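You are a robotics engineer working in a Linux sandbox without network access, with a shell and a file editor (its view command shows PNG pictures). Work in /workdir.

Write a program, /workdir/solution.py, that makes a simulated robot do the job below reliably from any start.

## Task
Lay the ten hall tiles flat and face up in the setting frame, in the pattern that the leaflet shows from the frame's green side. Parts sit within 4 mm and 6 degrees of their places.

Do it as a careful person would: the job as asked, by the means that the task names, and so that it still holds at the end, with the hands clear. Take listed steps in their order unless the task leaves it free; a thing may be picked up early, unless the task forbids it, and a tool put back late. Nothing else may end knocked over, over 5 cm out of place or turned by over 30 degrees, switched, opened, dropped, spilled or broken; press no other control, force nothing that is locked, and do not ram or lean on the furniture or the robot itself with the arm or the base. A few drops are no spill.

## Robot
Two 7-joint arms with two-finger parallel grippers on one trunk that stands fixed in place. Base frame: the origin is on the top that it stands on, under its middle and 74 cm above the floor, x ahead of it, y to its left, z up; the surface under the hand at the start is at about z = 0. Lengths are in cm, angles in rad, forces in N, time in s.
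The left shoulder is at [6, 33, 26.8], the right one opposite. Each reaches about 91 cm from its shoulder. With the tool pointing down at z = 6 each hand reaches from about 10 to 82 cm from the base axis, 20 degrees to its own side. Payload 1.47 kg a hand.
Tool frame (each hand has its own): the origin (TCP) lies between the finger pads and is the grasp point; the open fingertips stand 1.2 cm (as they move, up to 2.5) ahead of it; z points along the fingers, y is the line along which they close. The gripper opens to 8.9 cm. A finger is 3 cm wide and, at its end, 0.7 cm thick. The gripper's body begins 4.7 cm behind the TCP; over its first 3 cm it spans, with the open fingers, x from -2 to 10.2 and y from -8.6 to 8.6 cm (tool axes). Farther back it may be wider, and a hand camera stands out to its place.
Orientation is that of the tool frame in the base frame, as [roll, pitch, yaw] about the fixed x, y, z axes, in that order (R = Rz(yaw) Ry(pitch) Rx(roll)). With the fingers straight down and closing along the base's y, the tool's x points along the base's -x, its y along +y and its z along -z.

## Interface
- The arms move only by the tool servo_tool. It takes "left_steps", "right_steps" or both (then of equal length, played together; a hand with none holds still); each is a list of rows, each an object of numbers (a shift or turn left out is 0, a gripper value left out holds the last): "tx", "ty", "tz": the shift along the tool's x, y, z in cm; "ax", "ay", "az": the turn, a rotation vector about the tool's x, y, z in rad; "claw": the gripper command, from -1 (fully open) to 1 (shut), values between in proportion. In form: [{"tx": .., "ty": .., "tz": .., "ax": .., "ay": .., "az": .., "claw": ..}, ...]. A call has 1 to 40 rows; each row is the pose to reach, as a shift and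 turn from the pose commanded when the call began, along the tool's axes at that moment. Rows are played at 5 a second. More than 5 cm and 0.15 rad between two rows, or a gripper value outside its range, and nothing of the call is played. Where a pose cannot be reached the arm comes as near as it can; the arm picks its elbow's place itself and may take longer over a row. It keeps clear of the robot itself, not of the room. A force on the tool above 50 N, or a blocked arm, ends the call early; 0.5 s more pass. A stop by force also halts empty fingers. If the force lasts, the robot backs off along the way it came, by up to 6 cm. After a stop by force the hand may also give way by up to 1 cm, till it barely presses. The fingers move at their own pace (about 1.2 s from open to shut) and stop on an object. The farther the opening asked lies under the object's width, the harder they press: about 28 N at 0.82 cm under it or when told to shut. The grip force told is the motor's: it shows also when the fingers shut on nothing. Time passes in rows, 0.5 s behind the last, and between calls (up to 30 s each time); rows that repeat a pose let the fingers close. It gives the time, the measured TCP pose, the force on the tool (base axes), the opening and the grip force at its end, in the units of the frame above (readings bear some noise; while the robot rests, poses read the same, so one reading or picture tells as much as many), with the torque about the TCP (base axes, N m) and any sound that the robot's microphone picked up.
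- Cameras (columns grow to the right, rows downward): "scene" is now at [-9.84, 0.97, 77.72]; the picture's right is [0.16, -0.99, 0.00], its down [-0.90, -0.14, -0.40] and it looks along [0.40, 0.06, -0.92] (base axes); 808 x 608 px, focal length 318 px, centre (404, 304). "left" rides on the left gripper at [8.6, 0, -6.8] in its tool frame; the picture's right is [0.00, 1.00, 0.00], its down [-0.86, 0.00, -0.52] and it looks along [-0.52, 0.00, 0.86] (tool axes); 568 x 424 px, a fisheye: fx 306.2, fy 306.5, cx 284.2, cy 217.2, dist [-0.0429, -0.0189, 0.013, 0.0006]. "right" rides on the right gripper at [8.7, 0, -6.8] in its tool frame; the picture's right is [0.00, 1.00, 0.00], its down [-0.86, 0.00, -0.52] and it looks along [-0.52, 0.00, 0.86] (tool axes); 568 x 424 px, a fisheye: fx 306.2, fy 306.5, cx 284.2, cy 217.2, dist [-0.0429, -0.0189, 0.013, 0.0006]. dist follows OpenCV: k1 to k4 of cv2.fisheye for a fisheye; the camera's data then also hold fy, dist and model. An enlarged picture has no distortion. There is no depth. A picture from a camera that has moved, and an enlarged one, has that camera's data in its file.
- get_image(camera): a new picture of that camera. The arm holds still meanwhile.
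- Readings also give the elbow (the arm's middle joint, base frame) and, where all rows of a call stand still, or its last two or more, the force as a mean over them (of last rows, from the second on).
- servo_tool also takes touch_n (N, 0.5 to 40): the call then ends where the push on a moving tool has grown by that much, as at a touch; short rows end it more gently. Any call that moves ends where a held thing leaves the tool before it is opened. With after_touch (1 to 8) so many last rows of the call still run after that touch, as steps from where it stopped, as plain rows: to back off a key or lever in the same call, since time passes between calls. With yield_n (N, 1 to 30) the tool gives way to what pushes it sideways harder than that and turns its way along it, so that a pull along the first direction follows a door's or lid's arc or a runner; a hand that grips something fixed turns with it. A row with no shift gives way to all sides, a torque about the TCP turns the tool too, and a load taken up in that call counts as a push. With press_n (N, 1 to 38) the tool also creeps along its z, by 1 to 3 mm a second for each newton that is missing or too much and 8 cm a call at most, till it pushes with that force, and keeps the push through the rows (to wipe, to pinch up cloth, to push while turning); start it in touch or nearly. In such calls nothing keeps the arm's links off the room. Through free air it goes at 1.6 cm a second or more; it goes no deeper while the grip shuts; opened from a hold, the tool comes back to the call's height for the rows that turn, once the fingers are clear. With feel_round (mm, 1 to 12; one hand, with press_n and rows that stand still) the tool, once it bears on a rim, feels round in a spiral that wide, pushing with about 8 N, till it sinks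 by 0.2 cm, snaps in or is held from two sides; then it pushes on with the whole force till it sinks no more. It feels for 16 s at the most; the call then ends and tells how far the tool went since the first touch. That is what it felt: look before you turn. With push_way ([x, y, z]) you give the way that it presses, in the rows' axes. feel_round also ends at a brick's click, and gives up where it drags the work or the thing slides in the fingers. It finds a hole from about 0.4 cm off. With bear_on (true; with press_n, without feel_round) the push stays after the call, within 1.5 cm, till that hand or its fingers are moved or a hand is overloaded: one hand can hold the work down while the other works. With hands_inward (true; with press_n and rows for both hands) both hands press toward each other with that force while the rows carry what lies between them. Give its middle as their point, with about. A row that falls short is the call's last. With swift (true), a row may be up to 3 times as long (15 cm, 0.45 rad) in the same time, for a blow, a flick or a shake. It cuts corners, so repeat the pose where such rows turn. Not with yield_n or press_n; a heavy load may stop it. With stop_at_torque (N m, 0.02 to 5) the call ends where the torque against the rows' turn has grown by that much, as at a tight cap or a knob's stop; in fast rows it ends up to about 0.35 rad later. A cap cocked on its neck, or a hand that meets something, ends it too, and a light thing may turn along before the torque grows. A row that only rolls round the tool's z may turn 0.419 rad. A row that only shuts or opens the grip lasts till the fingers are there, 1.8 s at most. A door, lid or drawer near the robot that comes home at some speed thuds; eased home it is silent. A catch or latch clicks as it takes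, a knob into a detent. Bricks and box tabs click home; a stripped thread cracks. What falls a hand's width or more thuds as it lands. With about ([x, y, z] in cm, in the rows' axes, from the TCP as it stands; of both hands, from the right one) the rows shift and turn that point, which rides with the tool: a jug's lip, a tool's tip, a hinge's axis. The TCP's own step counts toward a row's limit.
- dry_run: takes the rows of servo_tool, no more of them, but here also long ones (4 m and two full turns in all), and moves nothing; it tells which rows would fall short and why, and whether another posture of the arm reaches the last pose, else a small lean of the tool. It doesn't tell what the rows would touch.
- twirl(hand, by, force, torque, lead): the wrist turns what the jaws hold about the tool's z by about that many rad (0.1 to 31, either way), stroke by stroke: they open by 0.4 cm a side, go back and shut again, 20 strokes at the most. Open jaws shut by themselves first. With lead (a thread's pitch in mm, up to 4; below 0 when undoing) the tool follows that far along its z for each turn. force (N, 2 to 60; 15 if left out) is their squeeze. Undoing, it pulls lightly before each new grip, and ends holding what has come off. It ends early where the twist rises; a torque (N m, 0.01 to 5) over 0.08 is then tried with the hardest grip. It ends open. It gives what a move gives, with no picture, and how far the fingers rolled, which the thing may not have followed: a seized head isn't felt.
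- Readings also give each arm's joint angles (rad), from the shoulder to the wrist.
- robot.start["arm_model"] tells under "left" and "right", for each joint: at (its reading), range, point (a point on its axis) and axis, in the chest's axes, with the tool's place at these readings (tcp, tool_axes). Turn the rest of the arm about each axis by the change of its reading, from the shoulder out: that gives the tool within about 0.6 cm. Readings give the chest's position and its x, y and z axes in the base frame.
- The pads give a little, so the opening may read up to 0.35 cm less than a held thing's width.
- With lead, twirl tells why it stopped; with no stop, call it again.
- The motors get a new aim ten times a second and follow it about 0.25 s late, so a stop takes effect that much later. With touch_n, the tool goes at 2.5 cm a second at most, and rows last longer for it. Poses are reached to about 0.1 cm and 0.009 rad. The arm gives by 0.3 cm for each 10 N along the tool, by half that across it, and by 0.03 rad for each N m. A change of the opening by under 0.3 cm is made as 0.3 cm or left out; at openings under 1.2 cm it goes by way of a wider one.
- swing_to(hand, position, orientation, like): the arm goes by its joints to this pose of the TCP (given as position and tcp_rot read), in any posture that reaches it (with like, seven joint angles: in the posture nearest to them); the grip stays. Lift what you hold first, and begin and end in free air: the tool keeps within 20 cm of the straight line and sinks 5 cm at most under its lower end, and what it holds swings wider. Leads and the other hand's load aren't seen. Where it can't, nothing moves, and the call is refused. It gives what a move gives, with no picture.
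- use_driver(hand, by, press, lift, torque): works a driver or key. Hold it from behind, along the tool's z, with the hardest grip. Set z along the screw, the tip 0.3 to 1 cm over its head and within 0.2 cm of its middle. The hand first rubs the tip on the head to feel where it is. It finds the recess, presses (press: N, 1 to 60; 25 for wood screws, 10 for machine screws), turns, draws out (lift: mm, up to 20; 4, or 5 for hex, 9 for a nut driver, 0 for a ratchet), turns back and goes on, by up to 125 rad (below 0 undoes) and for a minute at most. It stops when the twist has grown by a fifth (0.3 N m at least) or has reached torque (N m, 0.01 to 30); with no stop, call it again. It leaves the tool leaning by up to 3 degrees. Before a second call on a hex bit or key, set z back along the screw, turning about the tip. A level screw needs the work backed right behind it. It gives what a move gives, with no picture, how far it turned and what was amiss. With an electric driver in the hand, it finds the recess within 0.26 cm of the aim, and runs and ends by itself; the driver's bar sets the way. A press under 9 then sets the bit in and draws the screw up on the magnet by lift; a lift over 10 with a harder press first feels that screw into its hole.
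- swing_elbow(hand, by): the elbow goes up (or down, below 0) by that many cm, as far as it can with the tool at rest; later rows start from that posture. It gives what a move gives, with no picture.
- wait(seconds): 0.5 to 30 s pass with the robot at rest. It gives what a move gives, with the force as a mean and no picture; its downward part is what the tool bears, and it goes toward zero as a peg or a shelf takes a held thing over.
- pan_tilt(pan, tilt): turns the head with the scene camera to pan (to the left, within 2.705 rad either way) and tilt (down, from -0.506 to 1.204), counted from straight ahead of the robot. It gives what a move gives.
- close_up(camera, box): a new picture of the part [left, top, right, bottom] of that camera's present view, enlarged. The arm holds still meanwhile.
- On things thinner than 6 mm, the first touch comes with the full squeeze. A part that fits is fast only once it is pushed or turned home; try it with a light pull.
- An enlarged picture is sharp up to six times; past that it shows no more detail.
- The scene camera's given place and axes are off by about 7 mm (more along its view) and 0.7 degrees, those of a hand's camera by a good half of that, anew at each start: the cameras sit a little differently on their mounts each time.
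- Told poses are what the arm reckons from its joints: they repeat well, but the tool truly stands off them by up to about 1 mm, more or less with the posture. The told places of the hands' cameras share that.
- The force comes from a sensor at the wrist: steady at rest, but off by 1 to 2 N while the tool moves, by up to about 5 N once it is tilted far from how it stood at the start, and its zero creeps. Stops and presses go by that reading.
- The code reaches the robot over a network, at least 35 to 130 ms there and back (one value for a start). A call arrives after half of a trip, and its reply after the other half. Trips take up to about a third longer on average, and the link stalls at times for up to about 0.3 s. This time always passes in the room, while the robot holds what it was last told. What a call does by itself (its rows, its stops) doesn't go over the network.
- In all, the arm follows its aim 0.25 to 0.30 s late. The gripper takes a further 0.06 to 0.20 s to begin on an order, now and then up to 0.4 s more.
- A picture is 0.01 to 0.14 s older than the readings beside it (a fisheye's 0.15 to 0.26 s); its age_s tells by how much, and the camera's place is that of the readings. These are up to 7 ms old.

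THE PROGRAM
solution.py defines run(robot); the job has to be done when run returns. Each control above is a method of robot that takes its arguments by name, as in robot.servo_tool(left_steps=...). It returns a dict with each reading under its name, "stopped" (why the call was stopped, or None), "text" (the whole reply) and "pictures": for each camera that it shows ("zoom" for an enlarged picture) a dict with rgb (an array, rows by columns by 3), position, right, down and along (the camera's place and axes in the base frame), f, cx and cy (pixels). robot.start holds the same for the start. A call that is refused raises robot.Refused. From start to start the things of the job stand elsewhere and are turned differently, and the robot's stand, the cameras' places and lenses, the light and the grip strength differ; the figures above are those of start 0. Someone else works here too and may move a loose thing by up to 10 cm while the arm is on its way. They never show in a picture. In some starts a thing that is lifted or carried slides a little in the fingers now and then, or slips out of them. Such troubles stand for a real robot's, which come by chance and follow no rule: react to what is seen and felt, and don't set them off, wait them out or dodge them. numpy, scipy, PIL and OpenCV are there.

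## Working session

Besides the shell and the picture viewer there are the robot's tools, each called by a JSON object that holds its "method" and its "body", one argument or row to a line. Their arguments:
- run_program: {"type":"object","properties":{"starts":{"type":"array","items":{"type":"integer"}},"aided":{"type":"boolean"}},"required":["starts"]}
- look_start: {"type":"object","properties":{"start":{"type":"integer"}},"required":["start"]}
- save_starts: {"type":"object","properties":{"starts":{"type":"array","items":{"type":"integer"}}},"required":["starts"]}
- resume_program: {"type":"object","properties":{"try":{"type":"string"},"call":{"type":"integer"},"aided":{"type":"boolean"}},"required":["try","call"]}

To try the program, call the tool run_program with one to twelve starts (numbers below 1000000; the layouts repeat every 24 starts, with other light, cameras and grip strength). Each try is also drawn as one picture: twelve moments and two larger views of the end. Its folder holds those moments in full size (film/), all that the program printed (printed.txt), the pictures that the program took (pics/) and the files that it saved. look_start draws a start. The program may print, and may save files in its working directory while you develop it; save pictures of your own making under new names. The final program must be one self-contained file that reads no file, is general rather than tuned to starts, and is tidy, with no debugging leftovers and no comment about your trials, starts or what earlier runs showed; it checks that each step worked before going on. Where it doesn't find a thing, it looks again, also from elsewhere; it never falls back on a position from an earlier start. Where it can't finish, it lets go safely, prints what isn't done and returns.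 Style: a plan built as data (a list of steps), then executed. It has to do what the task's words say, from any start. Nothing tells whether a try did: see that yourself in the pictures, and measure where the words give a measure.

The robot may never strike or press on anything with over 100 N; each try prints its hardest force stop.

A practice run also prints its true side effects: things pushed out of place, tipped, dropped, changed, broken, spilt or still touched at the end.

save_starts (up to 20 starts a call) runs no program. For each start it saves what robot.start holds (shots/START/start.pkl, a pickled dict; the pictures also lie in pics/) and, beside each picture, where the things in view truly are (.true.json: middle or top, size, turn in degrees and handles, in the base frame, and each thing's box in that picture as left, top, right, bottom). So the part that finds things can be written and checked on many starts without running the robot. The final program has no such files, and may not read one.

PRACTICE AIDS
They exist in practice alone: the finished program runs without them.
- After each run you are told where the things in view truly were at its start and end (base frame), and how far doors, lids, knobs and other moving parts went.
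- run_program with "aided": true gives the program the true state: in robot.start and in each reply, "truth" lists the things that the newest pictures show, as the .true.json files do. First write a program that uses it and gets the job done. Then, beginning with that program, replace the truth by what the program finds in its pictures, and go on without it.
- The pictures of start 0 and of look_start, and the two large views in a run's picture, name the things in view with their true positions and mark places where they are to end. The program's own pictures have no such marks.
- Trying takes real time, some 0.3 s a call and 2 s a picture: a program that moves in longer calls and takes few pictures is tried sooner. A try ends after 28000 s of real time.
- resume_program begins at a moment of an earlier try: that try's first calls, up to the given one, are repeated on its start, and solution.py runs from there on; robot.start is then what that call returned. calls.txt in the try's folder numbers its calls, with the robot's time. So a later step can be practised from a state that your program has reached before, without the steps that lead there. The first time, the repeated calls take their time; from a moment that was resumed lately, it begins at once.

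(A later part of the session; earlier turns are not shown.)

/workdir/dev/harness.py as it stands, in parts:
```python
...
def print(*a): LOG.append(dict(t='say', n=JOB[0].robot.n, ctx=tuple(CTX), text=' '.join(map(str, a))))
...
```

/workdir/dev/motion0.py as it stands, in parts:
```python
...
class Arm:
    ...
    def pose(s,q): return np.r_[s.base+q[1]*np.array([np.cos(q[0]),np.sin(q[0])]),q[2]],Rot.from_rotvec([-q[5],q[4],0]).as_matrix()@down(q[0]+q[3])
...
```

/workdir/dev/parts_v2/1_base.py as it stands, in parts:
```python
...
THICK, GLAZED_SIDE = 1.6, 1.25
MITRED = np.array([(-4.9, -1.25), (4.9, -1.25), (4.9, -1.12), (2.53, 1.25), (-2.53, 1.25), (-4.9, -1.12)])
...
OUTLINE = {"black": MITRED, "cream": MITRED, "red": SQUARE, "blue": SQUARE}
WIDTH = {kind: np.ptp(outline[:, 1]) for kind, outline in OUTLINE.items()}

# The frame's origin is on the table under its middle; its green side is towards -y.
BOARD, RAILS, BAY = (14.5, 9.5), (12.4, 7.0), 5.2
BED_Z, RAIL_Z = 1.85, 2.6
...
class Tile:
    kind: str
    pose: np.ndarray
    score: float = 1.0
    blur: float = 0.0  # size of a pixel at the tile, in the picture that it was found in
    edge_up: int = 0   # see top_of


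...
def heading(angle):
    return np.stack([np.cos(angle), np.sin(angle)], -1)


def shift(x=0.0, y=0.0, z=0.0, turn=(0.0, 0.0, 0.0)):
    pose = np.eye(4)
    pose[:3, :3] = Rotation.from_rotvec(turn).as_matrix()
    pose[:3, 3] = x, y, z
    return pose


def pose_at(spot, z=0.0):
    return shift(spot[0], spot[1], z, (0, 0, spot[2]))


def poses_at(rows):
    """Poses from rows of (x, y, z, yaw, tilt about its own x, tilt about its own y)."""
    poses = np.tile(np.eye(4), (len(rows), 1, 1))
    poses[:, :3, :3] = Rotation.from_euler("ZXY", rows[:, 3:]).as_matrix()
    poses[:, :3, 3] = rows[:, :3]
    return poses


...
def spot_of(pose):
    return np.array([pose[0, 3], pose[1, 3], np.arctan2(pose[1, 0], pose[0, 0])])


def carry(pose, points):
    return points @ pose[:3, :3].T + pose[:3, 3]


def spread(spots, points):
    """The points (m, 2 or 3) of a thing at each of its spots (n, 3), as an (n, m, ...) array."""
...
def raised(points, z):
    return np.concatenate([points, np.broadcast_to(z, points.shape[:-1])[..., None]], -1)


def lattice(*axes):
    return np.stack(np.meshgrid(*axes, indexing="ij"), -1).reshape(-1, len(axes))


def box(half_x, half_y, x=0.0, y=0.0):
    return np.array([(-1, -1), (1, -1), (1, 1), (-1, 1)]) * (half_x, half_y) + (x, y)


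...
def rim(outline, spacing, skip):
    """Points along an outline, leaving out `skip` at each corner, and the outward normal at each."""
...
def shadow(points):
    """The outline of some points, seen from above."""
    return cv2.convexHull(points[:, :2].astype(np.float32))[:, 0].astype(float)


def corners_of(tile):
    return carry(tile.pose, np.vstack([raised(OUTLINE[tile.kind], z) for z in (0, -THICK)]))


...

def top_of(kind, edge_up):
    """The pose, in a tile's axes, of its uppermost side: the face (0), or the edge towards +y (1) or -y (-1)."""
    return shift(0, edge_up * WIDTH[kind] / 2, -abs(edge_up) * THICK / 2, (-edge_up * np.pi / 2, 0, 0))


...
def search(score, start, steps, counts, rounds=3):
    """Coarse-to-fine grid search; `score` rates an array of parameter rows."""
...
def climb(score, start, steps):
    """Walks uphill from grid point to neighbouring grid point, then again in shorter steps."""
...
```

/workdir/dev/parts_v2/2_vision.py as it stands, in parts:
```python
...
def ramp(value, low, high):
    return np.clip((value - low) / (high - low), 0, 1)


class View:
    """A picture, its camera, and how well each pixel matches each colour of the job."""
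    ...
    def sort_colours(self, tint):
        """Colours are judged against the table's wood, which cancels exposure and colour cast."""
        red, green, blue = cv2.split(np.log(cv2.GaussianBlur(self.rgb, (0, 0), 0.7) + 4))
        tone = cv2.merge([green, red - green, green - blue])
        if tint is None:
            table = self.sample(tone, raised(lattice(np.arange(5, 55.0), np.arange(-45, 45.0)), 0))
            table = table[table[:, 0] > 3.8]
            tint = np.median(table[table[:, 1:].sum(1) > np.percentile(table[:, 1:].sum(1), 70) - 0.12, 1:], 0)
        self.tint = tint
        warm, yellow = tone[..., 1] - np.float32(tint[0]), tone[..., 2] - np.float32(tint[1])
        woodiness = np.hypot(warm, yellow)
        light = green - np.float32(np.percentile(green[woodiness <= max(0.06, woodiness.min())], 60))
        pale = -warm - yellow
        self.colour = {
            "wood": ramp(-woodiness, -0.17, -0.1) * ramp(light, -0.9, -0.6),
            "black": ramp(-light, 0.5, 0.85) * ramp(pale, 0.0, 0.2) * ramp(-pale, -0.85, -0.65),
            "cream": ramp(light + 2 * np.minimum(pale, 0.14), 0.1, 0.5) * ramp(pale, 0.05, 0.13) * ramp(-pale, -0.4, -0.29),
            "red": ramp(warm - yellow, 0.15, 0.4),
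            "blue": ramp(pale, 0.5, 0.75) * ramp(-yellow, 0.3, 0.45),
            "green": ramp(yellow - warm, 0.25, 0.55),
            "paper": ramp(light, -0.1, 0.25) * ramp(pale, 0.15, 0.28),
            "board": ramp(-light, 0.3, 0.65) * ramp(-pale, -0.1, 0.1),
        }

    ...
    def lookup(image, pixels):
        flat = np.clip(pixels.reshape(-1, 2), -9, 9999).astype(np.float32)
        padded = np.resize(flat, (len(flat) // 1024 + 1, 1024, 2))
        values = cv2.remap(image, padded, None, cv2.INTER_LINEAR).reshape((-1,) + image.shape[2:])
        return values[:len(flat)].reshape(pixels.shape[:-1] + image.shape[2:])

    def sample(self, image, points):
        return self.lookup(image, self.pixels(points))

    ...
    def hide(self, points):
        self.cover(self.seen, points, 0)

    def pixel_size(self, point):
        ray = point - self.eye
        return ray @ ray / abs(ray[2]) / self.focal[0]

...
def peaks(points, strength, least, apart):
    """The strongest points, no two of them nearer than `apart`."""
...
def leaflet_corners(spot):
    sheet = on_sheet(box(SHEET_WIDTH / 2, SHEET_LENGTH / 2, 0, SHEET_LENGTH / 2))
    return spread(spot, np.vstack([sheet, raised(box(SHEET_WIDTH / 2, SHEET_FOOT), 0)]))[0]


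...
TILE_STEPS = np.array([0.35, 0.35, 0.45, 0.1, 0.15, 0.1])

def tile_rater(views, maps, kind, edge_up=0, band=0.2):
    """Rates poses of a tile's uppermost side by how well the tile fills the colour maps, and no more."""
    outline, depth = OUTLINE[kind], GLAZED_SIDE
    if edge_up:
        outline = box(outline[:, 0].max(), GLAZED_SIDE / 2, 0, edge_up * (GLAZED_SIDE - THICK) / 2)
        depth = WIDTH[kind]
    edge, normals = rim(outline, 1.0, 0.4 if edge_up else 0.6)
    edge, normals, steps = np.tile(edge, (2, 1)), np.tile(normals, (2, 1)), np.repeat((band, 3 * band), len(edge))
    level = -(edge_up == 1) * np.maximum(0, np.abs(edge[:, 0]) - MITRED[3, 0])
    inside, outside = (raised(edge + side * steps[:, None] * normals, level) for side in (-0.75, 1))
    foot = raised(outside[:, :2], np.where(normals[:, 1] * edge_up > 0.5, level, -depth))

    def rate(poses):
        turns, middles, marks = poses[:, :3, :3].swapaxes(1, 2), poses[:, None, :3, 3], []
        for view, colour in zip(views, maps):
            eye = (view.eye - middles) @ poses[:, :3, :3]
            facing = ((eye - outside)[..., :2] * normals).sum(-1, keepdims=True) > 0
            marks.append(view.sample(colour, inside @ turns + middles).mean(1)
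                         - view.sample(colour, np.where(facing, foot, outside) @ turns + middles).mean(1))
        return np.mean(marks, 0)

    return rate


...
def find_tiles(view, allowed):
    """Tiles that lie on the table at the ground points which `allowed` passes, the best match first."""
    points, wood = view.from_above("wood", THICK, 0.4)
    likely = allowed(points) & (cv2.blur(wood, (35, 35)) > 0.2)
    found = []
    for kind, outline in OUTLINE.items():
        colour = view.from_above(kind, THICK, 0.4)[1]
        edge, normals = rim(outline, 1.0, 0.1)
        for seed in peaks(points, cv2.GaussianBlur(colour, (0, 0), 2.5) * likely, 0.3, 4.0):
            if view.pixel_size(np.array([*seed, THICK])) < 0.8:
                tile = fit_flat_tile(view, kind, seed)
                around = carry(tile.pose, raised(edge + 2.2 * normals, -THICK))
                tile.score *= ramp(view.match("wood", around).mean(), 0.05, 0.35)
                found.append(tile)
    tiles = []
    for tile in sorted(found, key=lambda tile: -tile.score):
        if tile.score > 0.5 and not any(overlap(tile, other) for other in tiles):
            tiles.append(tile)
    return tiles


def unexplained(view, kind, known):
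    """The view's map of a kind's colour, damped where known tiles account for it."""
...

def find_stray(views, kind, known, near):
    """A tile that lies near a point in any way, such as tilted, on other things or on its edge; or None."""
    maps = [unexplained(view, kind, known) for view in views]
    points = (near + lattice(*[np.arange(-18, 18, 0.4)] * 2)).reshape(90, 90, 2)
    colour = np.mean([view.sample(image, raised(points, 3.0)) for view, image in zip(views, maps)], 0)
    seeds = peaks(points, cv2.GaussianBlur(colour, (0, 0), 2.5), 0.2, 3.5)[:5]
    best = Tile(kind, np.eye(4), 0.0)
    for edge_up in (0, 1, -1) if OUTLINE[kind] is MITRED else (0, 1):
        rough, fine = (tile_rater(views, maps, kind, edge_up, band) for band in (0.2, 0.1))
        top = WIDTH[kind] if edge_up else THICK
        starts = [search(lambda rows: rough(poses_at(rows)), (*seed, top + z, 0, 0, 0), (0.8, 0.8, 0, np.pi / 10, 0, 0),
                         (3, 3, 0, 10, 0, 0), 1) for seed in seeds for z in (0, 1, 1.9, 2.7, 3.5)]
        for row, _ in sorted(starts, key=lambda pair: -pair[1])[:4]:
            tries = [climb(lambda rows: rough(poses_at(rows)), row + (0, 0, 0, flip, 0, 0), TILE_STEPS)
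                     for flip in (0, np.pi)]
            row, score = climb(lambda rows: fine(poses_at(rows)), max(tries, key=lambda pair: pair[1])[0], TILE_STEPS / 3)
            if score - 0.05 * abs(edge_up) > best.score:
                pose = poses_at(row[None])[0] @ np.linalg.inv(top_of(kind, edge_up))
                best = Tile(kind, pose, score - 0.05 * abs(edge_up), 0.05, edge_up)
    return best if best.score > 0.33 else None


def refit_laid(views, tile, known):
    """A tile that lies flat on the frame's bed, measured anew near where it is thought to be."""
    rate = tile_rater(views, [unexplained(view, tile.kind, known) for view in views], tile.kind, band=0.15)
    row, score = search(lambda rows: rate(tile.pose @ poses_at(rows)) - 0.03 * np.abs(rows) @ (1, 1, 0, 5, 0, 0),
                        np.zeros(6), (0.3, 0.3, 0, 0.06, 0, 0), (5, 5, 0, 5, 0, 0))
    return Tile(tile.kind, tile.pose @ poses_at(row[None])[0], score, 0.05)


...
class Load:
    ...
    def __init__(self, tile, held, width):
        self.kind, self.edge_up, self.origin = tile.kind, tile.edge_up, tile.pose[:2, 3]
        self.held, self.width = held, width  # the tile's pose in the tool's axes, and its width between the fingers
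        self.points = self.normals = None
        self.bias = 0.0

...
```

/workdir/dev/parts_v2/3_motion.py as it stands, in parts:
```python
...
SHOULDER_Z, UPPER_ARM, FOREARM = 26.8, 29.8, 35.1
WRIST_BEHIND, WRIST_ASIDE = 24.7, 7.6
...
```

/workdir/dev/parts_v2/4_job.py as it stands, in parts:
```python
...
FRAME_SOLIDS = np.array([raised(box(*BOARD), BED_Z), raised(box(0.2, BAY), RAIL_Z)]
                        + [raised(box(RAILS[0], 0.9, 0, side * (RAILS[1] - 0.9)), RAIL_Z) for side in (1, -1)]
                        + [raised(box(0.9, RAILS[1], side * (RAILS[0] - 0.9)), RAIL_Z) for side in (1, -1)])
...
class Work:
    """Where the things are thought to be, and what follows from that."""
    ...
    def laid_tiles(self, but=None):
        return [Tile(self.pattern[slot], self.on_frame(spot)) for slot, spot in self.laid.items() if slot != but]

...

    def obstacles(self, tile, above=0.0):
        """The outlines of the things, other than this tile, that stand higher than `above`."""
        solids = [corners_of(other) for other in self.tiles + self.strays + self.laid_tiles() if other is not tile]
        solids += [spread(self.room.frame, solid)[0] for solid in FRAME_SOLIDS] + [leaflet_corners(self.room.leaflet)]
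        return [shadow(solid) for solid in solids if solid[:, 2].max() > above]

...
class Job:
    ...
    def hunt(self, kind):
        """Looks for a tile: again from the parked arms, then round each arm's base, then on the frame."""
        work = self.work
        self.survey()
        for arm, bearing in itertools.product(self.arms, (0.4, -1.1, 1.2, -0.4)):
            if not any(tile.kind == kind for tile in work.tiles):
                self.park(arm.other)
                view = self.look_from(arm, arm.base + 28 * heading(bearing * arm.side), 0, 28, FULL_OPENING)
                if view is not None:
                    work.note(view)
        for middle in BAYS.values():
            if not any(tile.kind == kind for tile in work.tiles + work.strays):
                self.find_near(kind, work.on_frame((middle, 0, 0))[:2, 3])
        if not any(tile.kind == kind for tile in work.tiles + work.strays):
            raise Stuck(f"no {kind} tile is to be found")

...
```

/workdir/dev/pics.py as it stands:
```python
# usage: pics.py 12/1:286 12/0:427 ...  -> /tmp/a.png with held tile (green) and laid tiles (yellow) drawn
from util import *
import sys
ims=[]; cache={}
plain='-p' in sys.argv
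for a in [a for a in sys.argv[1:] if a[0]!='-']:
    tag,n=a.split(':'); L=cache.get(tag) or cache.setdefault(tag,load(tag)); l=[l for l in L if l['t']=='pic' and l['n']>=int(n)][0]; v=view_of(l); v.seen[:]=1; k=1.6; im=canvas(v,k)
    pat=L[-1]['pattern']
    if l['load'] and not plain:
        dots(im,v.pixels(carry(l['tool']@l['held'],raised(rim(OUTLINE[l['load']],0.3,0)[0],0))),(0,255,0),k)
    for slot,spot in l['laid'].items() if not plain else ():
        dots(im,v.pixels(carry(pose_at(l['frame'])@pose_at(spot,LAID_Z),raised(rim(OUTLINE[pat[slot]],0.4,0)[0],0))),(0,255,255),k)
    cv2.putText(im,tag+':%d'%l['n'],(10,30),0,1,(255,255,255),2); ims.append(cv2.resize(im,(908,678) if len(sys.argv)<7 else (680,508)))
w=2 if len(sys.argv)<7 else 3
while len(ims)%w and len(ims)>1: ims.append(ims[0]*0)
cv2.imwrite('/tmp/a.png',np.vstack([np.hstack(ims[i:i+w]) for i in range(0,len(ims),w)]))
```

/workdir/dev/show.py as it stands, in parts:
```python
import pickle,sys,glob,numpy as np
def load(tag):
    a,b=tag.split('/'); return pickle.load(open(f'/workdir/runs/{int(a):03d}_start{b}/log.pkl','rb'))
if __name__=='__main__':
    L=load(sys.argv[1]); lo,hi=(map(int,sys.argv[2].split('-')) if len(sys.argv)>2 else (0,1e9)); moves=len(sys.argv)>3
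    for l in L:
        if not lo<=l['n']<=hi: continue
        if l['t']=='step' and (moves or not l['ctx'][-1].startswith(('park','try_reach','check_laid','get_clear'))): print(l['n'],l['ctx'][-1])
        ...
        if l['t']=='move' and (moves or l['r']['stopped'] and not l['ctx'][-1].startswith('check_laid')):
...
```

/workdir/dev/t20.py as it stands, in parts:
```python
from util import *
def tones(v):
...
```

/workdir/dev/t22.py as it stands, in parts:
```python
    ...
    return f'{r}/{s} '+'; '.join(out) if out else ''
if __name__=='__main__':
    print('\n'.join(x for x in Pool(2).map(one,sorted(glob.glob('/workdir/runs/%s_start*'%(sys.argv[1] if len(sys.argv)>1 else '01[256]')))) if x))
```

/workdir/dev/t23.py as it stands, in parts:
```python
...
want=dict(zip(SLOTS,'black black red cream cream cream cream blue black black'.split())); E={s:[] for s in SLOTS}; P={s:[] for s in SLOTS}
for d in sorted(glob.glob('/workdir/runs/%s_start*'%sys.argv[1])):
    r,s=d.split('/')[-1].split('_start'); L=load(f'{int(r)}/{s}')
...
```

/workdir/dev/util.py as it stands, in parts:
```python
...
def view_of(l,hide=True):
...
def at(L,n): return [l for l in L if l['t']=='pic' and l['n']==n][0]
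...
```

```bash
cd /workdir/dev; cat exp1.py; cat ../runs/017_start0/printed.txt | cut -c1-220 | head -60; cat lib.py; python3 show.py 16/23 345-375
```

```text
def run(robot):
    job = Job(robot)
    job.leave_start(); job.survey()
    arm = job.arms[1]
    spot = np.array([40.0, -45.0])
    for name, turn in [('roll', a) for a in (50, 55, 60, 65, 70)] + [('camdown', a) for a in (40, 45, 50, 55)]:
        a = np.radians(turn)
        if name == 'roll': T = pose_at((*spot, 0)) @ shift(turn=(a, 0, 0)) @ DOWN
        else: T = pose_at((*spot, -np.pi / 2)) @ DOWN @ shift(turn=(0, -a, 0))
        low = np.vstack(fingertips(T, 2.5))[:, 2].min()
        T = lifted(T, -low)
        rows = arm.route(lifted(T, 7), [T])
        if rows is None: print(name, turn, 'no way'); continue
        arm.follow(rows, 2.5)
        ok = arm.feel(lifted(T, -0.3), 3.0, 0.25)
        print(name, turn, ok, 'tip z %.2f' % np.vstack(fingertips(arm.tool, 2.5))[:, 2].min(), 'tcp z', arm.tool[2, 3], arm.force, job.readings['right_ft_torque'], job.readings['right_joint angles'], job.readings['right_elbow'])
        if turn in (60, 50): robot.get_image(camera='scene')
        arm.follow(arm.line(lifted(T, 7)))
    job.park(arm)
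    for like in ([0.4 - np.pi + 0.1, 0.5, 3.0, 1.48, 0, 2.17, 0], [0.4, -0.5, 0, 1.48, 0, 2.17, 0]):
        r = robot.swing_to(hand='right', position=job.readings['right_position'], orientation=job.readings['right_tcp_rot'], like=like)
        print(r['clock'], r['right_joint angles'], r['right_position'], r['text'][:200].split('clock')[0])
roll 50 False tip z 0.01 tcp z 3.12 [0.4 0.4 0.4] [0.03, 0.01, 0.02] [1.396, -0.855, -2.094, 2.236, -0.066, 1.031, -0.6] [6.3, -57.2, 44.1]
roll 55 False tip z 0.11 tcp z 3.16 [-0.3  0.1  0.5] [0.04, -0.03, -0.05] [1.405, -0.923, -2.114, 2.18, -0.052, 1.093, -0.613] [6.31, -58.4, 42.31]
roll 60 False tip z 0.35 tcp z 3.31 [ 0.1 -0.4  0.2] [0.04, 0.02, 0.03] [1.401, -0.99, -2.129, 2.128, -0.037, 1.161, -0.628] [6.01, -59.42, 40.6]
roll 65 False tip z 1.09 tcp z 3.93 [-0.4 -0.5 -0.1] [0.04, -0.03, -0.06] [1.401, -1.051, -2.136, 2.075, -0.012, 1.236, -0.632] [5.92, -60.19, 38.9]
roll 70 False tip z 1.77 tcp z 4.47 [-0.6  0.1  0.6] [-0.02, 0.0, -0.06] [1.405, -1.107, -2.145, 2.025, 0.007, 1.309, -0.646] [5.79, -60.81, 37.39]
camdown 40 False tip z 0.00 tcp z 2.9 [ 0.2 -0.3  0.1] [0.03, 0.02, 0.03] [1.634, -0.525, -2.272, 2.327, 0.201, 0.911, 0.787] [11.09, -50.39, 50.39]
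camdown 45 False tip z -0.01 tcp z 2.84 [ 0.2 -0.4  0.3] [0.03, 0.04, 0.03] [1.611, -0.602, -2.279, 2.276, 0.19, 0.972, 0.777] [10.78, -52.2, 48.99]
camdown 50 False tip z 0.32 tcp z 3.1 [-0.4  0.1  0.1] [-0.03, -0.01, -0.04] [1.592, -0.667, -2.278, 2.232, 0.188, 1.037, 0.771] [10.4, -53.7, 47.69]
camdown 55 False tip z 1.44 tcp z 4.12 [-0.4 -0.1  0.1] [-0.01, -0.01, -0.05] [1.567, -0.723, -2.272, 2.178, 0.199, 1.127, 0.766] [9.9, -54.89, 46.51]
114.2 [-2.463, 0.513, 3.009, 1.47, -0.079, 2.18, 0.122] [26.25, -24.76, 56.12] 
118.9 [0.387, -0.51, -0.002, 1.475, 0.0, 2.169, -0.017] [26.23, -24.83, 56.14] 
import glob
for f in sorted(glob.glob('/workdir/dev/parts/[0-9]_*.py')): exec(compile(open(f).read(),f,'exec'),globals())
349 take blue(33.2,-3.5,1.6 t0 e0 s0.57) l/270/0.0
353    err the blue tile is not where it was
354 hunt blue
354 survey 
366 take blue(33.2,-3.6,1.6 t0 e0 s0.55) l/90/0.0
370    err the blue tile is not where it was
371 hunt blue
371 survey 
```

```bash
cd /workdir/dev; cat > t24.py <<'E'
from util import *
import glob
def elbow(base,pose,plane):
    sh=np.array([*base,SHOULDER_Z]); along=pose[:3,2]; fl=pose[:3,3]-WRIST_BEHIND*along
    if plane:
        out=(fl-sh)-along*((fl-sh)@along); out/=np.linalg.norm(out); up=-along; w=fl-WRIST_ASIDE*out
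    else:
        out=(fl-sh)*(1,1,0); out/=np.linalg.norm(out); a=out-along*(out@along); w=fl-WRIST_ASIDE*a/np.linalg.norm(a); up=np.array([0,0,1.])
    far,high=(w-sh)@out,(w-sh)@up; r=np.linalg.norm(w-sh)
    rise=np.arctan2(high,far)+np.arccos(np.clip((UPPER_ARM**2+r*r-FOREARM**2)/(2*UPPER_ARM*r),-1,1))
    return sh+UPPER_ARM*(out*np.cos(rise)+up*np.sin(rise))
R=[]
for d in sorted(glob.glob('/workdir/runs/01[567]_start*')):
    r,s=d.split('/')[-1].split('_start')
    try: L=load(f'{int(r)}/{s}')
    except Exception: continue
    for l in L:
        if l['t']=='move' and l['rows']>3 and l['n']>10:
            a=l['arm']; P=shift(*l['r'][a+'_position']); P[:3,:3]=Rotation.from_euler('xyz',l['r'][a+'_tcp_rot']).as_matrix()
            b=(6,33 if a=='left' else -33); e=np.array(l['r'][a+'_elbow'])
            R.append((np.arccos(min(1,-P[2,2])),np.linalg.norm(elbow(b,P,0)-e),np.linalg.norm(elbow(b,P,1)-e),l['r'][a+'_joint angles'][4]))
R=np.array(R)
for lo,hi in((0,.1),(.1,.4),(.4,.6),(.6,2)):
    m=(R[:,0]>=lo)&(R[:,0]<hi); print(lo,hi,m.sum(),*[np.percentile(np.abs(R[m,i]),(50,90,99)).round(1) for i in (1,2,3)] if m.any() else '')
E
python3 t24.py
```

```text
0 0.1 1790 [ 5.  18.2 36.8] [ 5.  18.2 36.9] [0.3 0.9 1.3]
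0.1 0.4 80 [11.3 43.9 48. ] [ 8.9 48.3 51. ] [0.5 1.4 1.6]
0.4 0.6 18 [13.4 25.  27.2] [11.5 18.3 28.8] [0.5 1.6 2.2]
0.6 2 31 [ 8.1 15.6 22.3] [11.4 21.  30.4] [0.5 1.6 1.9]
```

```bash
cd /workdir/dev; cat > ed1.py <<'E'
import re
def sub(f,a,b,n=1):
    s=open('parts/'+f).read(); assert s.count(a)>=1,(f,a); assert n==0 or s.count(a)==n,(f,a,s.count(a)); open('parts/'+f,'w').write(s.replace(a,b))
B,V,M,J='1_base.py','2_vision.py','3_motion.py','4_job.py'
E
cat > /tmp/e.py <<'E'
exec(open('ed1.py').read())
sub(B,'''WIDTH = {kind: np.ptp(outline[:, 1]) for kind, outline in OUTLINE.items()}
''','''WIDTH = {kind: np.ptp(outline[:, 1]) for kind, outline in OUTLINE.items()}
FACE, BACK, SHORT_EDGE, LONG_EDGE = "face", "back", "short edge", "long edge"
EDGE_WAY = {FACE: 0, BACK: 0, SHORT_EDGE: 1, LONG_EDGE: -1}
''')
sub(B,'''    edge_up: int = 0   # see top_of
''','''    up: str = FACE     # the side that is uppermost
''')
sub(B,'''def top_of(kind, edge_up):
    """The pose, in a tile's axes, of its uppermost side: the face (0), or the edge towards +y (1) or -y (-1)."""
    return shift(0, edge_up * WIDTH[kind] / 2, -abs(edge_up) * THICK / 2, (-edge_up * np.pi / 2, 0, 0))
''','''def top_of(kind, up):
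    """The pose of a side of a tile in the tile's axes; its z points out of the tile."""
    if up == BACK:
        return shift(z=-THICK, turn=(0, np.pi, 0))
    way = EDGE_WAY[up]
    return shift(0, way * WIDTH[kind] / 2, -abs(way) * THICK / 2, (-way * np.pi / 2, 0, 0))


def height_of(kind, up):
    return WIDTH[kind] if EDGE_WAY[up] else THICK


def width_of(kind, up):
    return THICK if EDGE_WAY[up] else WIDTH[kind]
''')
sub(V,'''            "green": ramp''','''            "clay": (ramp(warm - yellow, 0.03, 0.07) * ramp(warm, 0.07, 0.11) * ramp(-warm, -0.3, -0.22)
                     * ramp(light, -0.55, -0.35)),
            "green": ramp''')
sub(V,'''def tile_rater(views, maps, kind, edge_up=0, band=0.2):
    """Rates poses of a tile's uppermost side by how well the tile fills the colour maps, and no more."""
    outline, depth = OUTLINE[kind], GLAZED_SIDE
    if edge_up:
        outline = box(outline[:, 0].max(), GLAZED_SIDE / 2, 0, edge_up * (GLAZED_SIDE - THICK) / 2)
        depth = WIDTH[kind]
    edge, normals = rim(outline, 1.0, 0.4 if edge_up else 0.6)
    edge, normals, steps = np.tile(edge, (2, 1)), np.tile(normals, (2, 1)), np.repeat((band, 3 * band), len(edge))
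    level = -(edge_up == 1) * np.maximum(0, np.abs(edge[:, 0]) - MITRED[3, 0])
    inside, outside = (raised(edge + side * steps[:, None] * normals, level) for side in (-0.75, 1))
    foot = raised(outside[:, :2], np.where(normals[:, 1] * edge_up > 0.5, level, -depth))
''','''def tile_rater(views, maps, kind, up=FACE, band=0.2):
    """Rates poses of a tile's uppermost side by how well the tile fills the colour maps, and no more."""
    outline, way = OUTLINE[kind], EDGE_WAY[up]
    depth = {FACE: GLAZED_SIDE, BACK: THICK - GLAZED_SIDE}.get(up, WIDTH[kind])
    if way:
        outline = box(outline[:, 0].max(), GLAZED_SIDE / 2, 0, way * (GLAZED_SIDE - THICK) / 2)
    edge, normals = rim(outline, 1.0, 0.4 if way else 0.6)
    edge, normals, steps = np.tile(edge, (2, 1)), np.tile(normals, (2, 1)), np.repeat((band, 3 * band), len(edge))
    level = -(up == SHORT_EDGE) * np.maximum(0, np.abs(edge[:, 0]) - MITRED[3, 0])
    inside, outside = (raised(edge + side * steps[:, None] * normals, level) for side in (-0.75, 1))
    foot = raised(outside[:, :2], np.where(normals[:, 1] * way > 0.5, level, -depth))
''')
sub(V,'''        if tile.score > 0.5 and not any''','''        if tile.score > (0.66 if tile.kind == "cream" else 0.57) and not any''')
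s=open('parts/'+V).read()
a=s.index('def find_stray('); b=s.index('def refit_laid(')
s=s[:a]+'''class Relief:
    """The heights of the known things round a point, for judging whether a tile can rest in some pose."""
    CELL, REACH = 0.1, 30.0

    def __init__(self, solids, near):
        self.corner = near - self.REACH
        heights = np.zeros([round(2 * self.REACH / self.CELL)] * 2, np.float32)
        for solid in sorted(solids, key=lambda solid: solid[:, 2].max()):
            cv2.fillConvexPoly(heights, np.round(self.cells(shadow(solid))).astype(np.int32), solid[:, 2].max())
        self.bounds = cv2.merge([grow(heights, np.ones((7, 7))) for grow in (cv2.erode, cv2.dilate)])

    def cells(self, points):
        return (points[..., :2] - self.corner) / self.CELL

    def strain_rater(self, kind, up):
        """Rates poses of a tile's uppermost side by how far the tile would sink in, or hang in the air."""
        edge = np.vstack([OUTLINE[kind], rim(OUTLINE[kind], 1.0, 0.5)[0], rim(0.4 * OUTLINE[kind], 1.0, 0.1)[0]])
        skin = carry(np.linalg.inv(top_of(kind, up)), np.vstack([raised(edge, z) for z in (0, -THICK)]))
        skin = skin[skin[:, 2] < -0.5]
        halves = [(skin[:, :2] - skin[:, :2].mean(0)) @ heading(angle) > -0.1 for angle in np.arange(8) * np.pi / 4]

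        def rate(poses):
            points = skin @ poses[:, :3, :3].swapaxes(1, 2) + poses[:, None, :3, 3]
            over = points[..., 2:] - View.lookup(self.bounds, self.cells(points))
            sunk, hung = -over[..., 0].min(1), np.max([over[:, half, 1].min(1) for half in halves], 0)
            return np.clip(sunk - 0.1, 0, 1.5) + np.clip(hung - 0.1, 0, 1.5)

        return rate


def fit_stray(views, kind, up, known, near, relief):
    """The best match near a point for a tile with this side uppermost."""
    maps = [unexplained(view, "clay" if up == BACK else kind, known) for view in views]
    points = (near + lattice(*[np.arange(-18, 18, 0.4)] * 2)).reshape(90, 90, 2)
    colour = np.mean([view.sample(image, raised(points, 3.0)) for view, image in zip(views, maps)], 0)
    seeds = peaks(points, cv2.GaussianBlur(colour, (0, 0), 2.5), 0.2, 3.5)[:5]
    rough, fine = (tile_rater(views, maps, kind, up, band) for band in (0.2, 0.1))
    strain = relief.strain_rater(kind, up)

    def resting(rate, weight):
        return lambda rows: rate(poses := poses_at(rows)) - weight * strain(poses)

    starts = [search(resting(rough, 0.03), (*seed, height_of(kind, up) + z, 0, 0, 0), (0.8, 0.8, 0, np.pi / 10, 0, 0),
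                     (3, 3, 0, 10, 0, 0), 1) for seed in seeds for z in (0, 1, 1.85, 2.6, 3.45)]
    best = Tile(kind, np.eye(4), 0.0)
    for row, _ in sorted(starts, key=lambda pair: -pair[1])[:5]:
        tries = [climb(resting(rough, 0.1), row + (0, 0, 0, flip, 0, 0), TILE_STEPS) for flip in (0, np.pi)]
        row, score = climb(resting(fine, 0.2), max(tries, key=lambda pair: pair[1])[0], TILE_STEPS / 3)
        if score > best.score:
            best = Tile(kind, poses_at(row[None])[0] @ np.linalg.inv(top_of(kind, up)), score, 0.05, up)
    return best


def find_stray(views, kind, known, near, relief):
    """A tile that lies near a point in any way: tilted, on other things, on its edge or face down; or None."""
    sides = (FACE, BACK, LONG_EDGE, SHORT_EDGE)[:3 + (OUTLINE[kind] is MITRED)]
    fits = [fit_stray(views, kind, up, known, near, relief) for up in sides]
    best = max(fits, key=lambda tile: tile.score - 0.05 * (tile.up != FACE))
    return best if best.score > 0.35 else None


'''+s[b:]
open('parts/'+V,'w').write(s)
sub(V,'self.kind, self.edge_up, self.origin = tile.kind, tile.edge_up, tile.pose[:2, 3]','self.kind, self.up, self.origin = tile.kind, tile.up, tile.pose[:2, 3]')
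sub(J,'''    def obstacles(self, tile, above=0.0):
        """The outlines of the things, other than this tile, that stand higher than `above`."""
        solids = [corners_of(other) for other in self.tiles + self.strays + self.laid_tiles() if other is not tile]
        solids += [spread(self.room.frame, solid)[0] for solid in FRAME_SOLIDS] + [leaflet_corners(self.room.leaflet)]
''','''    def solids(self, but=None):
        """The corners of the tiles and of the frame's parts."""
        tiles = [corners_of(tile) for tile in self.tiles + self.strays + self.laid_tiles() if tile is not but]
        return tiles + [spread(self.room.frame, solid)[0] for solid in FRAME_SOLIDS]

    def obstacles(self, tile, above=0.0):
        """The outlines of the things, other than this tile, that stand higher than `above`."""
        solids = self.solids(tile) + [leaflet_corners(self.room.leaflet)]
''')
E
python3 /tmp/e.py
cat > t25.py <<'E'
# stray fits against truth on logged find_near views
from util import *
import glob,sys,time
from multiprocessing import Pool
def cases(pat):
    for d in sorted(glob.glob('/workdir/runs/%s_start*'%pat)):
        r,s=d.split('/')[-1].split('_start')
        try: L=load(f'{int(r)}/{s}')
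        except Exception: continue
        for i,l in enumerate(L):
            if l['t']=='step' and l['ctx'][-1].startswith('find_near'):
                pics=[]
                for m in L[i+1:]:
                    if m['ctx'][:len(l['ctx'])]!=l['ctx'] or m['t']=='step' and m['ctx']==l['ctx']: break
                    if m['t']=='pic' and m['ctx']==l['ctx']: pics.append(m)
                if len(pics)>=2 and not any(c.startswith('hunt') for c in l['ctx']) : yield f'{int(r)}/{s}',l['ctx'][-1],pics[-3:],L[-1]['pattern']
def one(c):
    tag,ctx,pics,pattern=c; kind=ctx.split()[1]; near=np.array(eval(ctx[ctx.index('['):])); l=pics[-1]
    w=Work(); w.room.frame=l['frame']; w.room.leaflet=l['leaflet']; w.laid=l['laid']; w.pattern=pattern; w.tiles=[Tile(*t) for t in l['tiles']]
    views=[view_of(p) for p in pics]
    for v in views: v.hide(leaflet_corners(l['leaflet']))
    known=w.laid_tiles()+w.tiles; t0=time.time(); relief=Relief(w.solids(),near)
    fits=[fit_stray(views,kind,up,known,near,relief) for up in (FACE,BACK,LONG_EDGE,SHORT_EDGE)[:3+(OUTLINE[kind] is MITRED)]]
    b=max(fits,key=lambda t:t.score-0.05*(t.up!=FACE)); c=carry(b.pose,np.array([0,0,-0.8]))
    T=[t for p in pics for t in p['truth'] or [] if t['name'].startswith(kind) and not any(np.linalg.norm(k.pose[:2,3]-t['centre'][:2])<1.5 and k.kind==kind for k in known)]
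    t=min(T,key=lambda t:np.linalg.norm(np.array(t['centre'])-c)) if T else None
    s='%s:%d %s %s %s tilt %.0f'%(tag,l['n'],kind,[float(round(f.score,2)) for f in fits],b.up,np.degrees(np.arccos(np.clip(b.pose[2,2],-1,1))))
    if t: s+=' | true tilt %.0f z %.1f err %s yaw %.0f'%(t['tilt'],t['centre'][2],(c-t['centre']).round(1),(np.degrees(spot_of(b.pose)[2])-t['yaw']+45)%90-45)
    return s+' %.0fs'%(time.time()-t0)
if __name__=='__main__':
    print('\n'.join(Pool(2).map(one,list(cases(sys.argv[1])),1)))
E
OMP_NUM_THREADS=1 python3 t25.py '01[56]'
```

```text
15/0:72 black [0.96, 0.0, 0.51, 0.49] face tilt 2 | true tilt 0 z 0.8 err [ 0.  0. -0.] yaw 1 8s
15/10:180 cream [0.98, 0.0, 0.54, 0.5] face tilt 1 | true tilt 0 z 0.8 err [-0.   0.1  0. ] yaw 1 8s
15/14:181 cream [0.98, 0.0, 0.56, 0.54] face tilt 1 | true tilt 0 z 0.8 err [-0.1 -0.   0. ] yaw 0 8s
15/15:71 black [0.96, 0.0, 0.5, 0.52] face tilt 3 | true tilt 0 z 0.8 err [ 0. -0.  0.] yaw -0 7s
15/15:376 black [0.0, 0.85, 0.0, 0.0] back tilt 180 | true tilt 180 z 0.8 err [ 0.  -0.  -0.1] yaw 0 2s
15/2:64 black [0.44, 0.0, 0.45, 0.5] short edge tilt 64 | true tilt 0 z 2.7 err [-0.4  0.8  0.5] yaw -2 7s
15/2:83 black [0.62, 0.0, 0.47, 0.59] face tilt 3 | true tilt 0 z 2.7 err [ 0.2 -0.   0.2] yaw 1 7s
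15/2:149 red [0.85, 0.0, 0.53] face tilt 2 | true tilt 0 z 3.4 err [0.  0.  0.1] yaw 0 3s
16/11:334 black [0.93, 0.0, 0.46, 0.47] face tilt 3 | true tilt 0 z 0.8 err [-0.1 -0.1  0. ] yaw -1 6s
16/11:372 black [0.45, 0.0, 0.61, 0.89] short edge tilt 90 | true tilt 90 z 1.3 err [-0.1 -0.1 -0.2] yaw -0 6s
16/11:409 black [0.94, 0.0, 0.54, 0.5] face tilt 6 | true tilt 0 z 0.8 err [-0.1  0.1  0.1] yaw 0 7s
16/12:127 red [0.95, 0.0, 0.39] face tilt 1 | true tilt 0 z 0.8 err [-0.  -0.   0.1] yaw 0 3s
16/12:151 red [0.92, 0.0, 0.4] face tilt 3 | true tilt 0 z 0.8 err [-0.  -0.   0.1] yaw -0 3s
16/12:253 cream [1.0, 0.0, 0.61, 0.5] face tilt 5 | true tilt 5 z 3.2 err [-0. -0. -0.] yaw 0 8s
16/12:470 black [0.94, 0.0, 0.49, 0.51] face tilt 1 | true tilt 0 z 0.8 err [-0.1 -0.1  0. ] yaw -1 6s
16/16:373 black [0.98, 0.0, 0.53, 0.51] face tilt 4 | true tilt 0 z 0.8 err [ 0.  -0.1  0. ] yaw -0 8s
16/17:62 black [0.97, 0.0, 0.52, 0.52] face tilt 0 | true tilt 0 z 0.8 err [-0.   0.1 -0.1] yaw 0 7s
16/17:175 cream [0.98, 0.0, 0.57, 0.51] face tilt 0 | true tilt 0 z 0.8 err [ 0.1  0.1 -0.1] yaw 0 8s
16/18:218 cream [0.87, 0.0, 0.49, 0.52] face tilt 1 | true tilt 0 z 0.8 err [-0.   0.1  0. ] yaw -1 8s
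16/19:228 cream [0.93, 0.0, 0.52, 0.48] face tilt 3 | true tilt 0 z 0.8 err [ 0.1 -0.1  0.1] yaw -0 7s
16/19:247 cream [0.94, 0.0, 0.55, 0.45] face tilt 1 | true tilt 0 z 0.8 err [-0. -0.  0.] yaw 0 7s
16/20:94 black [0.98, 0.0, 0.53, 0.67] face tilt 0 | true tilt 0 z 0.8 err [ 0.  -0.  -0.1] yaw 0 7s
16/20:170 red [0.92, 0.0, 0.37] face tilt 2 | true tilt 0 z 0.8 err [ 0.  -0.   0.1] yaw -1 3s
16/21:62 black [0.96, 0.0, 0.48, 0.5] face tilt 3 | true tilt 0 z 0.8 err [0.  0.  0.1] yaw 1 7s
16/21:140 red [0.86, 0.0, 0.53] face tilt 3 | true tilt 0 z 0.8 err [-0.   0.1  0.2] yaw 0 4s
16/21:168 red [0.65, 0.0, 0.5] face tilt 6 | true tilt 0 z 2.7 err [0.  0.3 0.6] yaw -1 3s
16/21:185 red [0.71, 0.0, 0.51] face tilt 4 | true tilt 0 z 2.7 err [0.1 0.2 0.5] yaw -2 3s
16/21:215 red [0.7, 0.0, 0.47] face tilt 9 | true tilt 0 z 2.7 err [0.1 0.2 0.5] yaw -0 3s
16/21:245 red [0.75, 0.0, 0.5] face tilt 9 | true tilt 0 z 2.7 err [0.  0.  0.4] yaw -0 4s
16/21:378 cream [0.99, 0.0, 0.54, 0.51] face tilt 0 | true tilt 0 z 0.8 err [ 0.1 -0.   0.1] yaw 1 8s
16/21:551 black [0.95, 0.0, 0.49, 0.47] face tilt 1 | true tilt 0 z 0.8 err [0.1 0.1 0. ] yaw -0 8s
16/22:155 cream [0.99, 0.0, 0.57, 0.56] face tilt 16 | true tilt 17 z 3.1 err [ 0.1 -0.  -0. ] yaw 0 8s
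16/23:246 blue [0.91, 0.0, 0.54] face tilt 1 | true tilt 0 z 0.8 err [-0.  -0.   0.1] yaw 0 3s
16/23:272 blue [0.83, 0.0, 0.5] face tilt 23 | true tilt 23 z 3.6 err [0.  0.  0.1] yaw -1 4s
16/23:293 blue [0.0, 0.84, 0.0] back tilt 179 2s
```

```bash
cd /workdir/dev; python3 show.py 16/21 150-260 | cut -c1-130; python3 pics.py 16/21:160 16/21:164 16/21:168 15/2:56 15/2:60 15/2:64
```

```text
151 set_in left-middle r/90/0.0
155    err the red tile slipped out of the fingers
156    mv r 2 [34.88, -5.82, 8.56] F [0.0, 0.3, 0.3] w 4.0  the held thing left the tool; t
156 find_near red [34.9, -5.8]
168 take_stray red(38.0,-3.8,2.4 t56 e1 s0.75) r/0/0.0
172    mv r 8 [34.63, -6.12, 7.01] F [0.0, 0.5, 1.4] w 3.97  the force on the tool changed b
172    err the fingers met something beside the red tile
173 find_near red [38.0, -3.8]
185 take_stray red(37.6,-3.9,1.7 t76 e1 s0.76) r/0/0.0
189    mv r 8 [36.36, -5.68, 6.72] F [0.1, 0.2, 0.3] w 4.03  the force on the tool changed b
189    err the fingers met something beside the red tile
191 find_near red [37.6, -3.9]
215 take_stray red(38.0,-3.8,2.0 t66 e1 s0.74) r/0/0.0
219    mv r 8 [35.52, -5.6, 6.8] F [-0.2, 0.4, 0.7] w 3.97  the force on the tool changed b
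219    err the fingers met something beside the red tile
221 find_near red [38.0, -3.8]
245 settle left-middle r red(35.2,-6.0,4.0 t9 e0 s0.75) T T
250    mv r 12 [35.24, -5.95, 5.91] F [0.2, 0.7, 0.9] w 0.0  the force on the tool changed b
251    mv r 33 [34.81, -5.61, 5.89] F [0.3, -1.1, 2.9] w 0.0  the force on the tool passed it
256 inspect 
```

View /tmp/a.png

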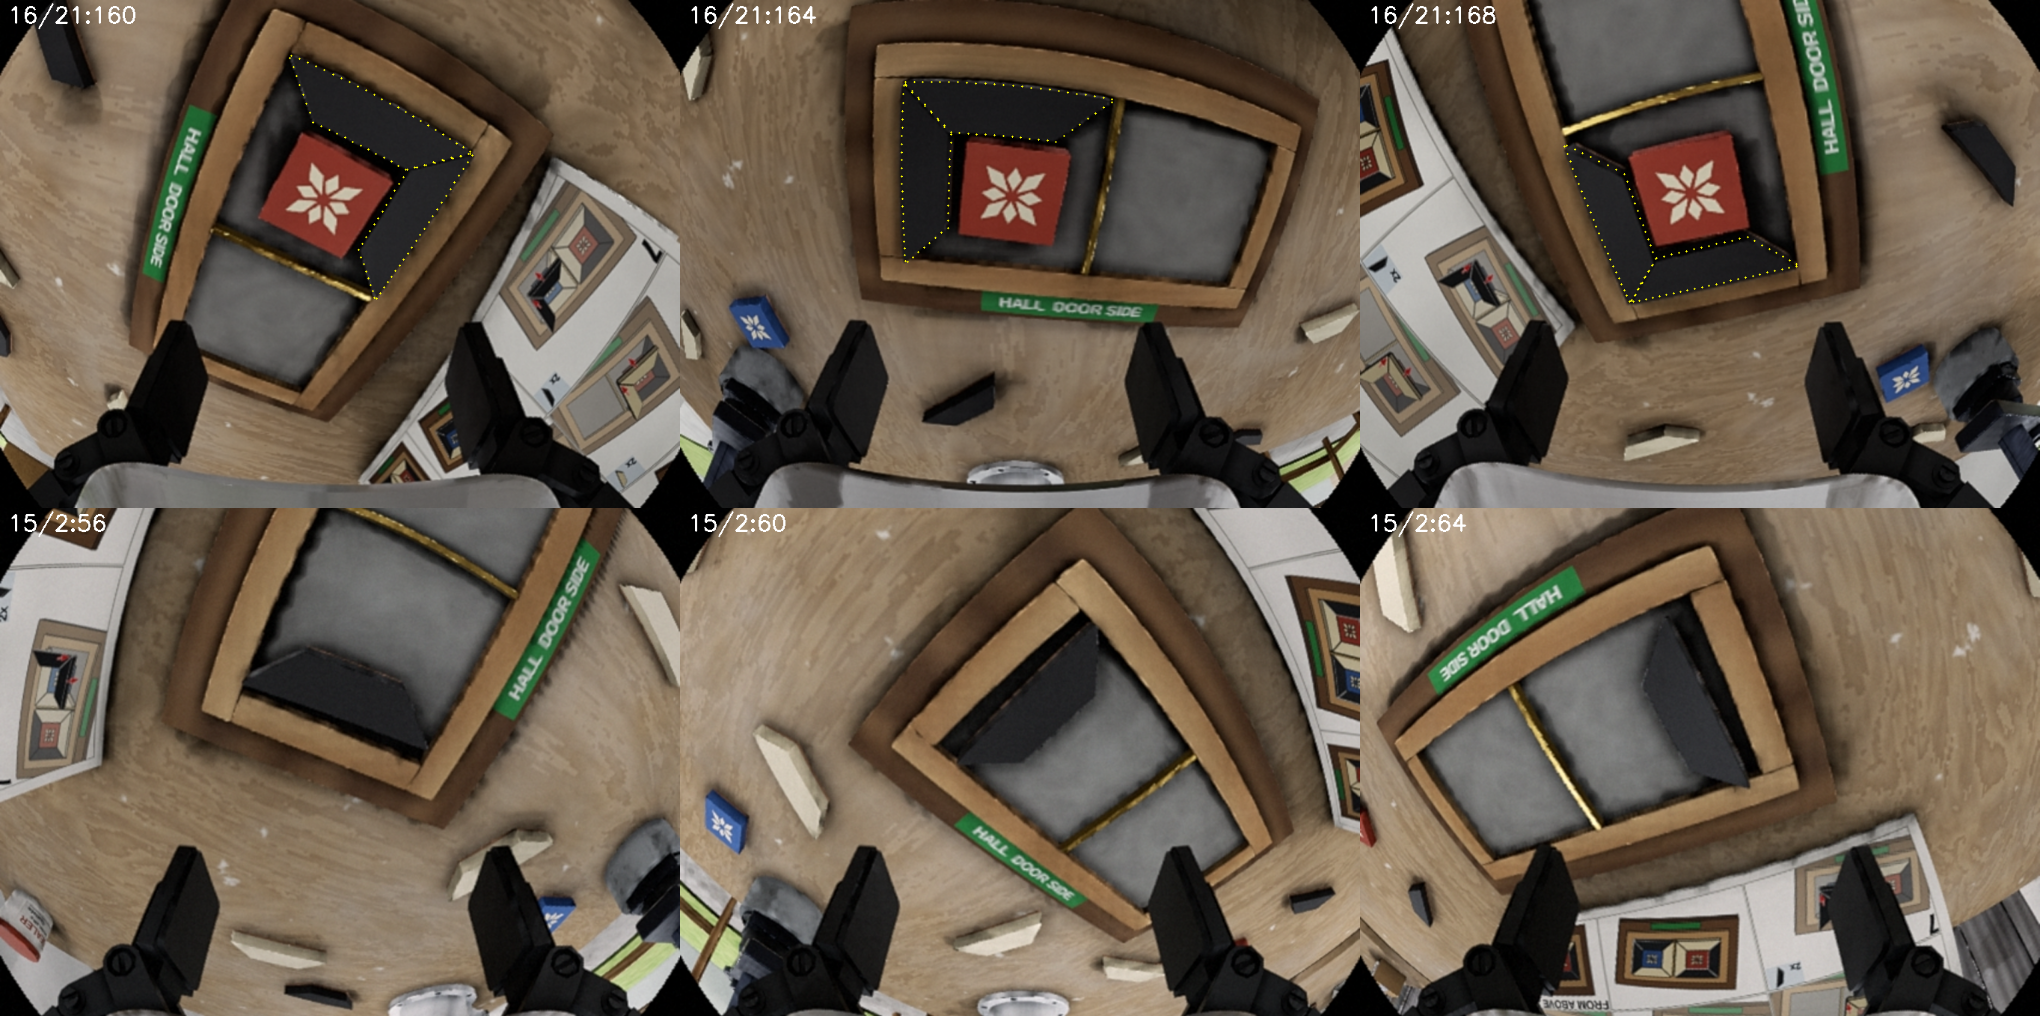

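```bash
cd /workdir/dev; cat > /tmp/t.py <<'E'
from t20 import *
L=load('15/2'); v=view_of(at(L,60)); T=tones(v); k=680/568
for p in ((1030-680,690-508),(1060-680,660-508),(1010-680,678-508),(975-680,722-508),(1060-680,627-508),(1100-680,750-508)): x,y=int(p[0]/k),int(p[1]/k); print(p,T[y-1:y+2,x-1:x+2].mean((0,1)).round(2),v.rgb[y,x])
ims=[np.hstack([v.rgb[...,::-1].astype(np.uint8),cv2.cvtColor((255*v.colour['black']).astype(np.uint8),cv2.COLOR_GRAY2BGR),cv2.applyColorMap((255*ramp(T[...,0],-3,0.3)).astype(np.uint8),cv2.COLORMAP_TURBO)])]
L=load('16/21'); v=view_of(at(L,160)); T=tones(v)
ims+=[np.hstack([v.rgb[...,::-1].astype(np.uint8),cv2.cvtColor((255*v.colour['red']).astype(np.uint8),cv2.COLOR_GRAY2BGR),cv2.applyColorMap((255*ramp(T[...,0],-3,0.3)).astype(np.uint8),cv2.COLORMAP_TURBO)])]
cv2.imwrite('/tmp/a.png',np.vstack(ims))
# face lightness of black and red tiles in hover views
import glob
S={'black':[],'red':[],'blue':[]}
for d in sorted(glob.glob('/workdir/runs/01[56]_start*')):
    r,s=d.split('/')[-1].split('_start'); L=load(f'{int(r)}/{s}')
    for l in [l for l in L if l['t']=='pic' and l['tool'] is not None and l['tool'][2,3]<16][::3]:
        v=view_of(l); T=tones(v)
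        for t in l['truth'] or []:
            k=t['name'].split()[0]
            if k in S and t['tilt']<3:
                p=carry(pose_at((*t['centre'][:2],np.radians(t['yaw']))),np.array([[2.1,1.0*(k!='black'),t['centre'][2]+0.8]]))
                if v.sample(v.seen,p)[0]>.99 and v.pixel_size(p[0])<0.1: S[k].append(v.sample(T,p)[0,0])
for k in S: print(k,len(S[k]),np.percentile(S[k],(0,1,5,50,95,100)).round(2))
E
PYTHONPATH=. python3 /tmp/t.py
```

```text
Traceback (most recent call last):
  File "/tmp/t.py", line 1, in <module>
    from t20 import *
  File "/workdir/dev/t20.py", line 1, in <module>
    from util import *
  File "/workdir/dev/util.py", line 1, in <module>
    from lib import *
  File "/workdir/dev/lib.py", line 2, in <module>
    for f in sorted(glob.glob('/workdir/dev/parts/[0-9]_*.py')): exec(compile(open(f).read(),f,'exec'),globals())
                                                                 ~~~~^^^^^^^^^^^^^^^^^^^^^^^^^^^^^^^^^^^^^^^^^^^^
  File "/workdir/dev/parts/1_base.py", line 9, in <module>
    import cv2
ModuleNotFoundError: No module named 'cv2'
```

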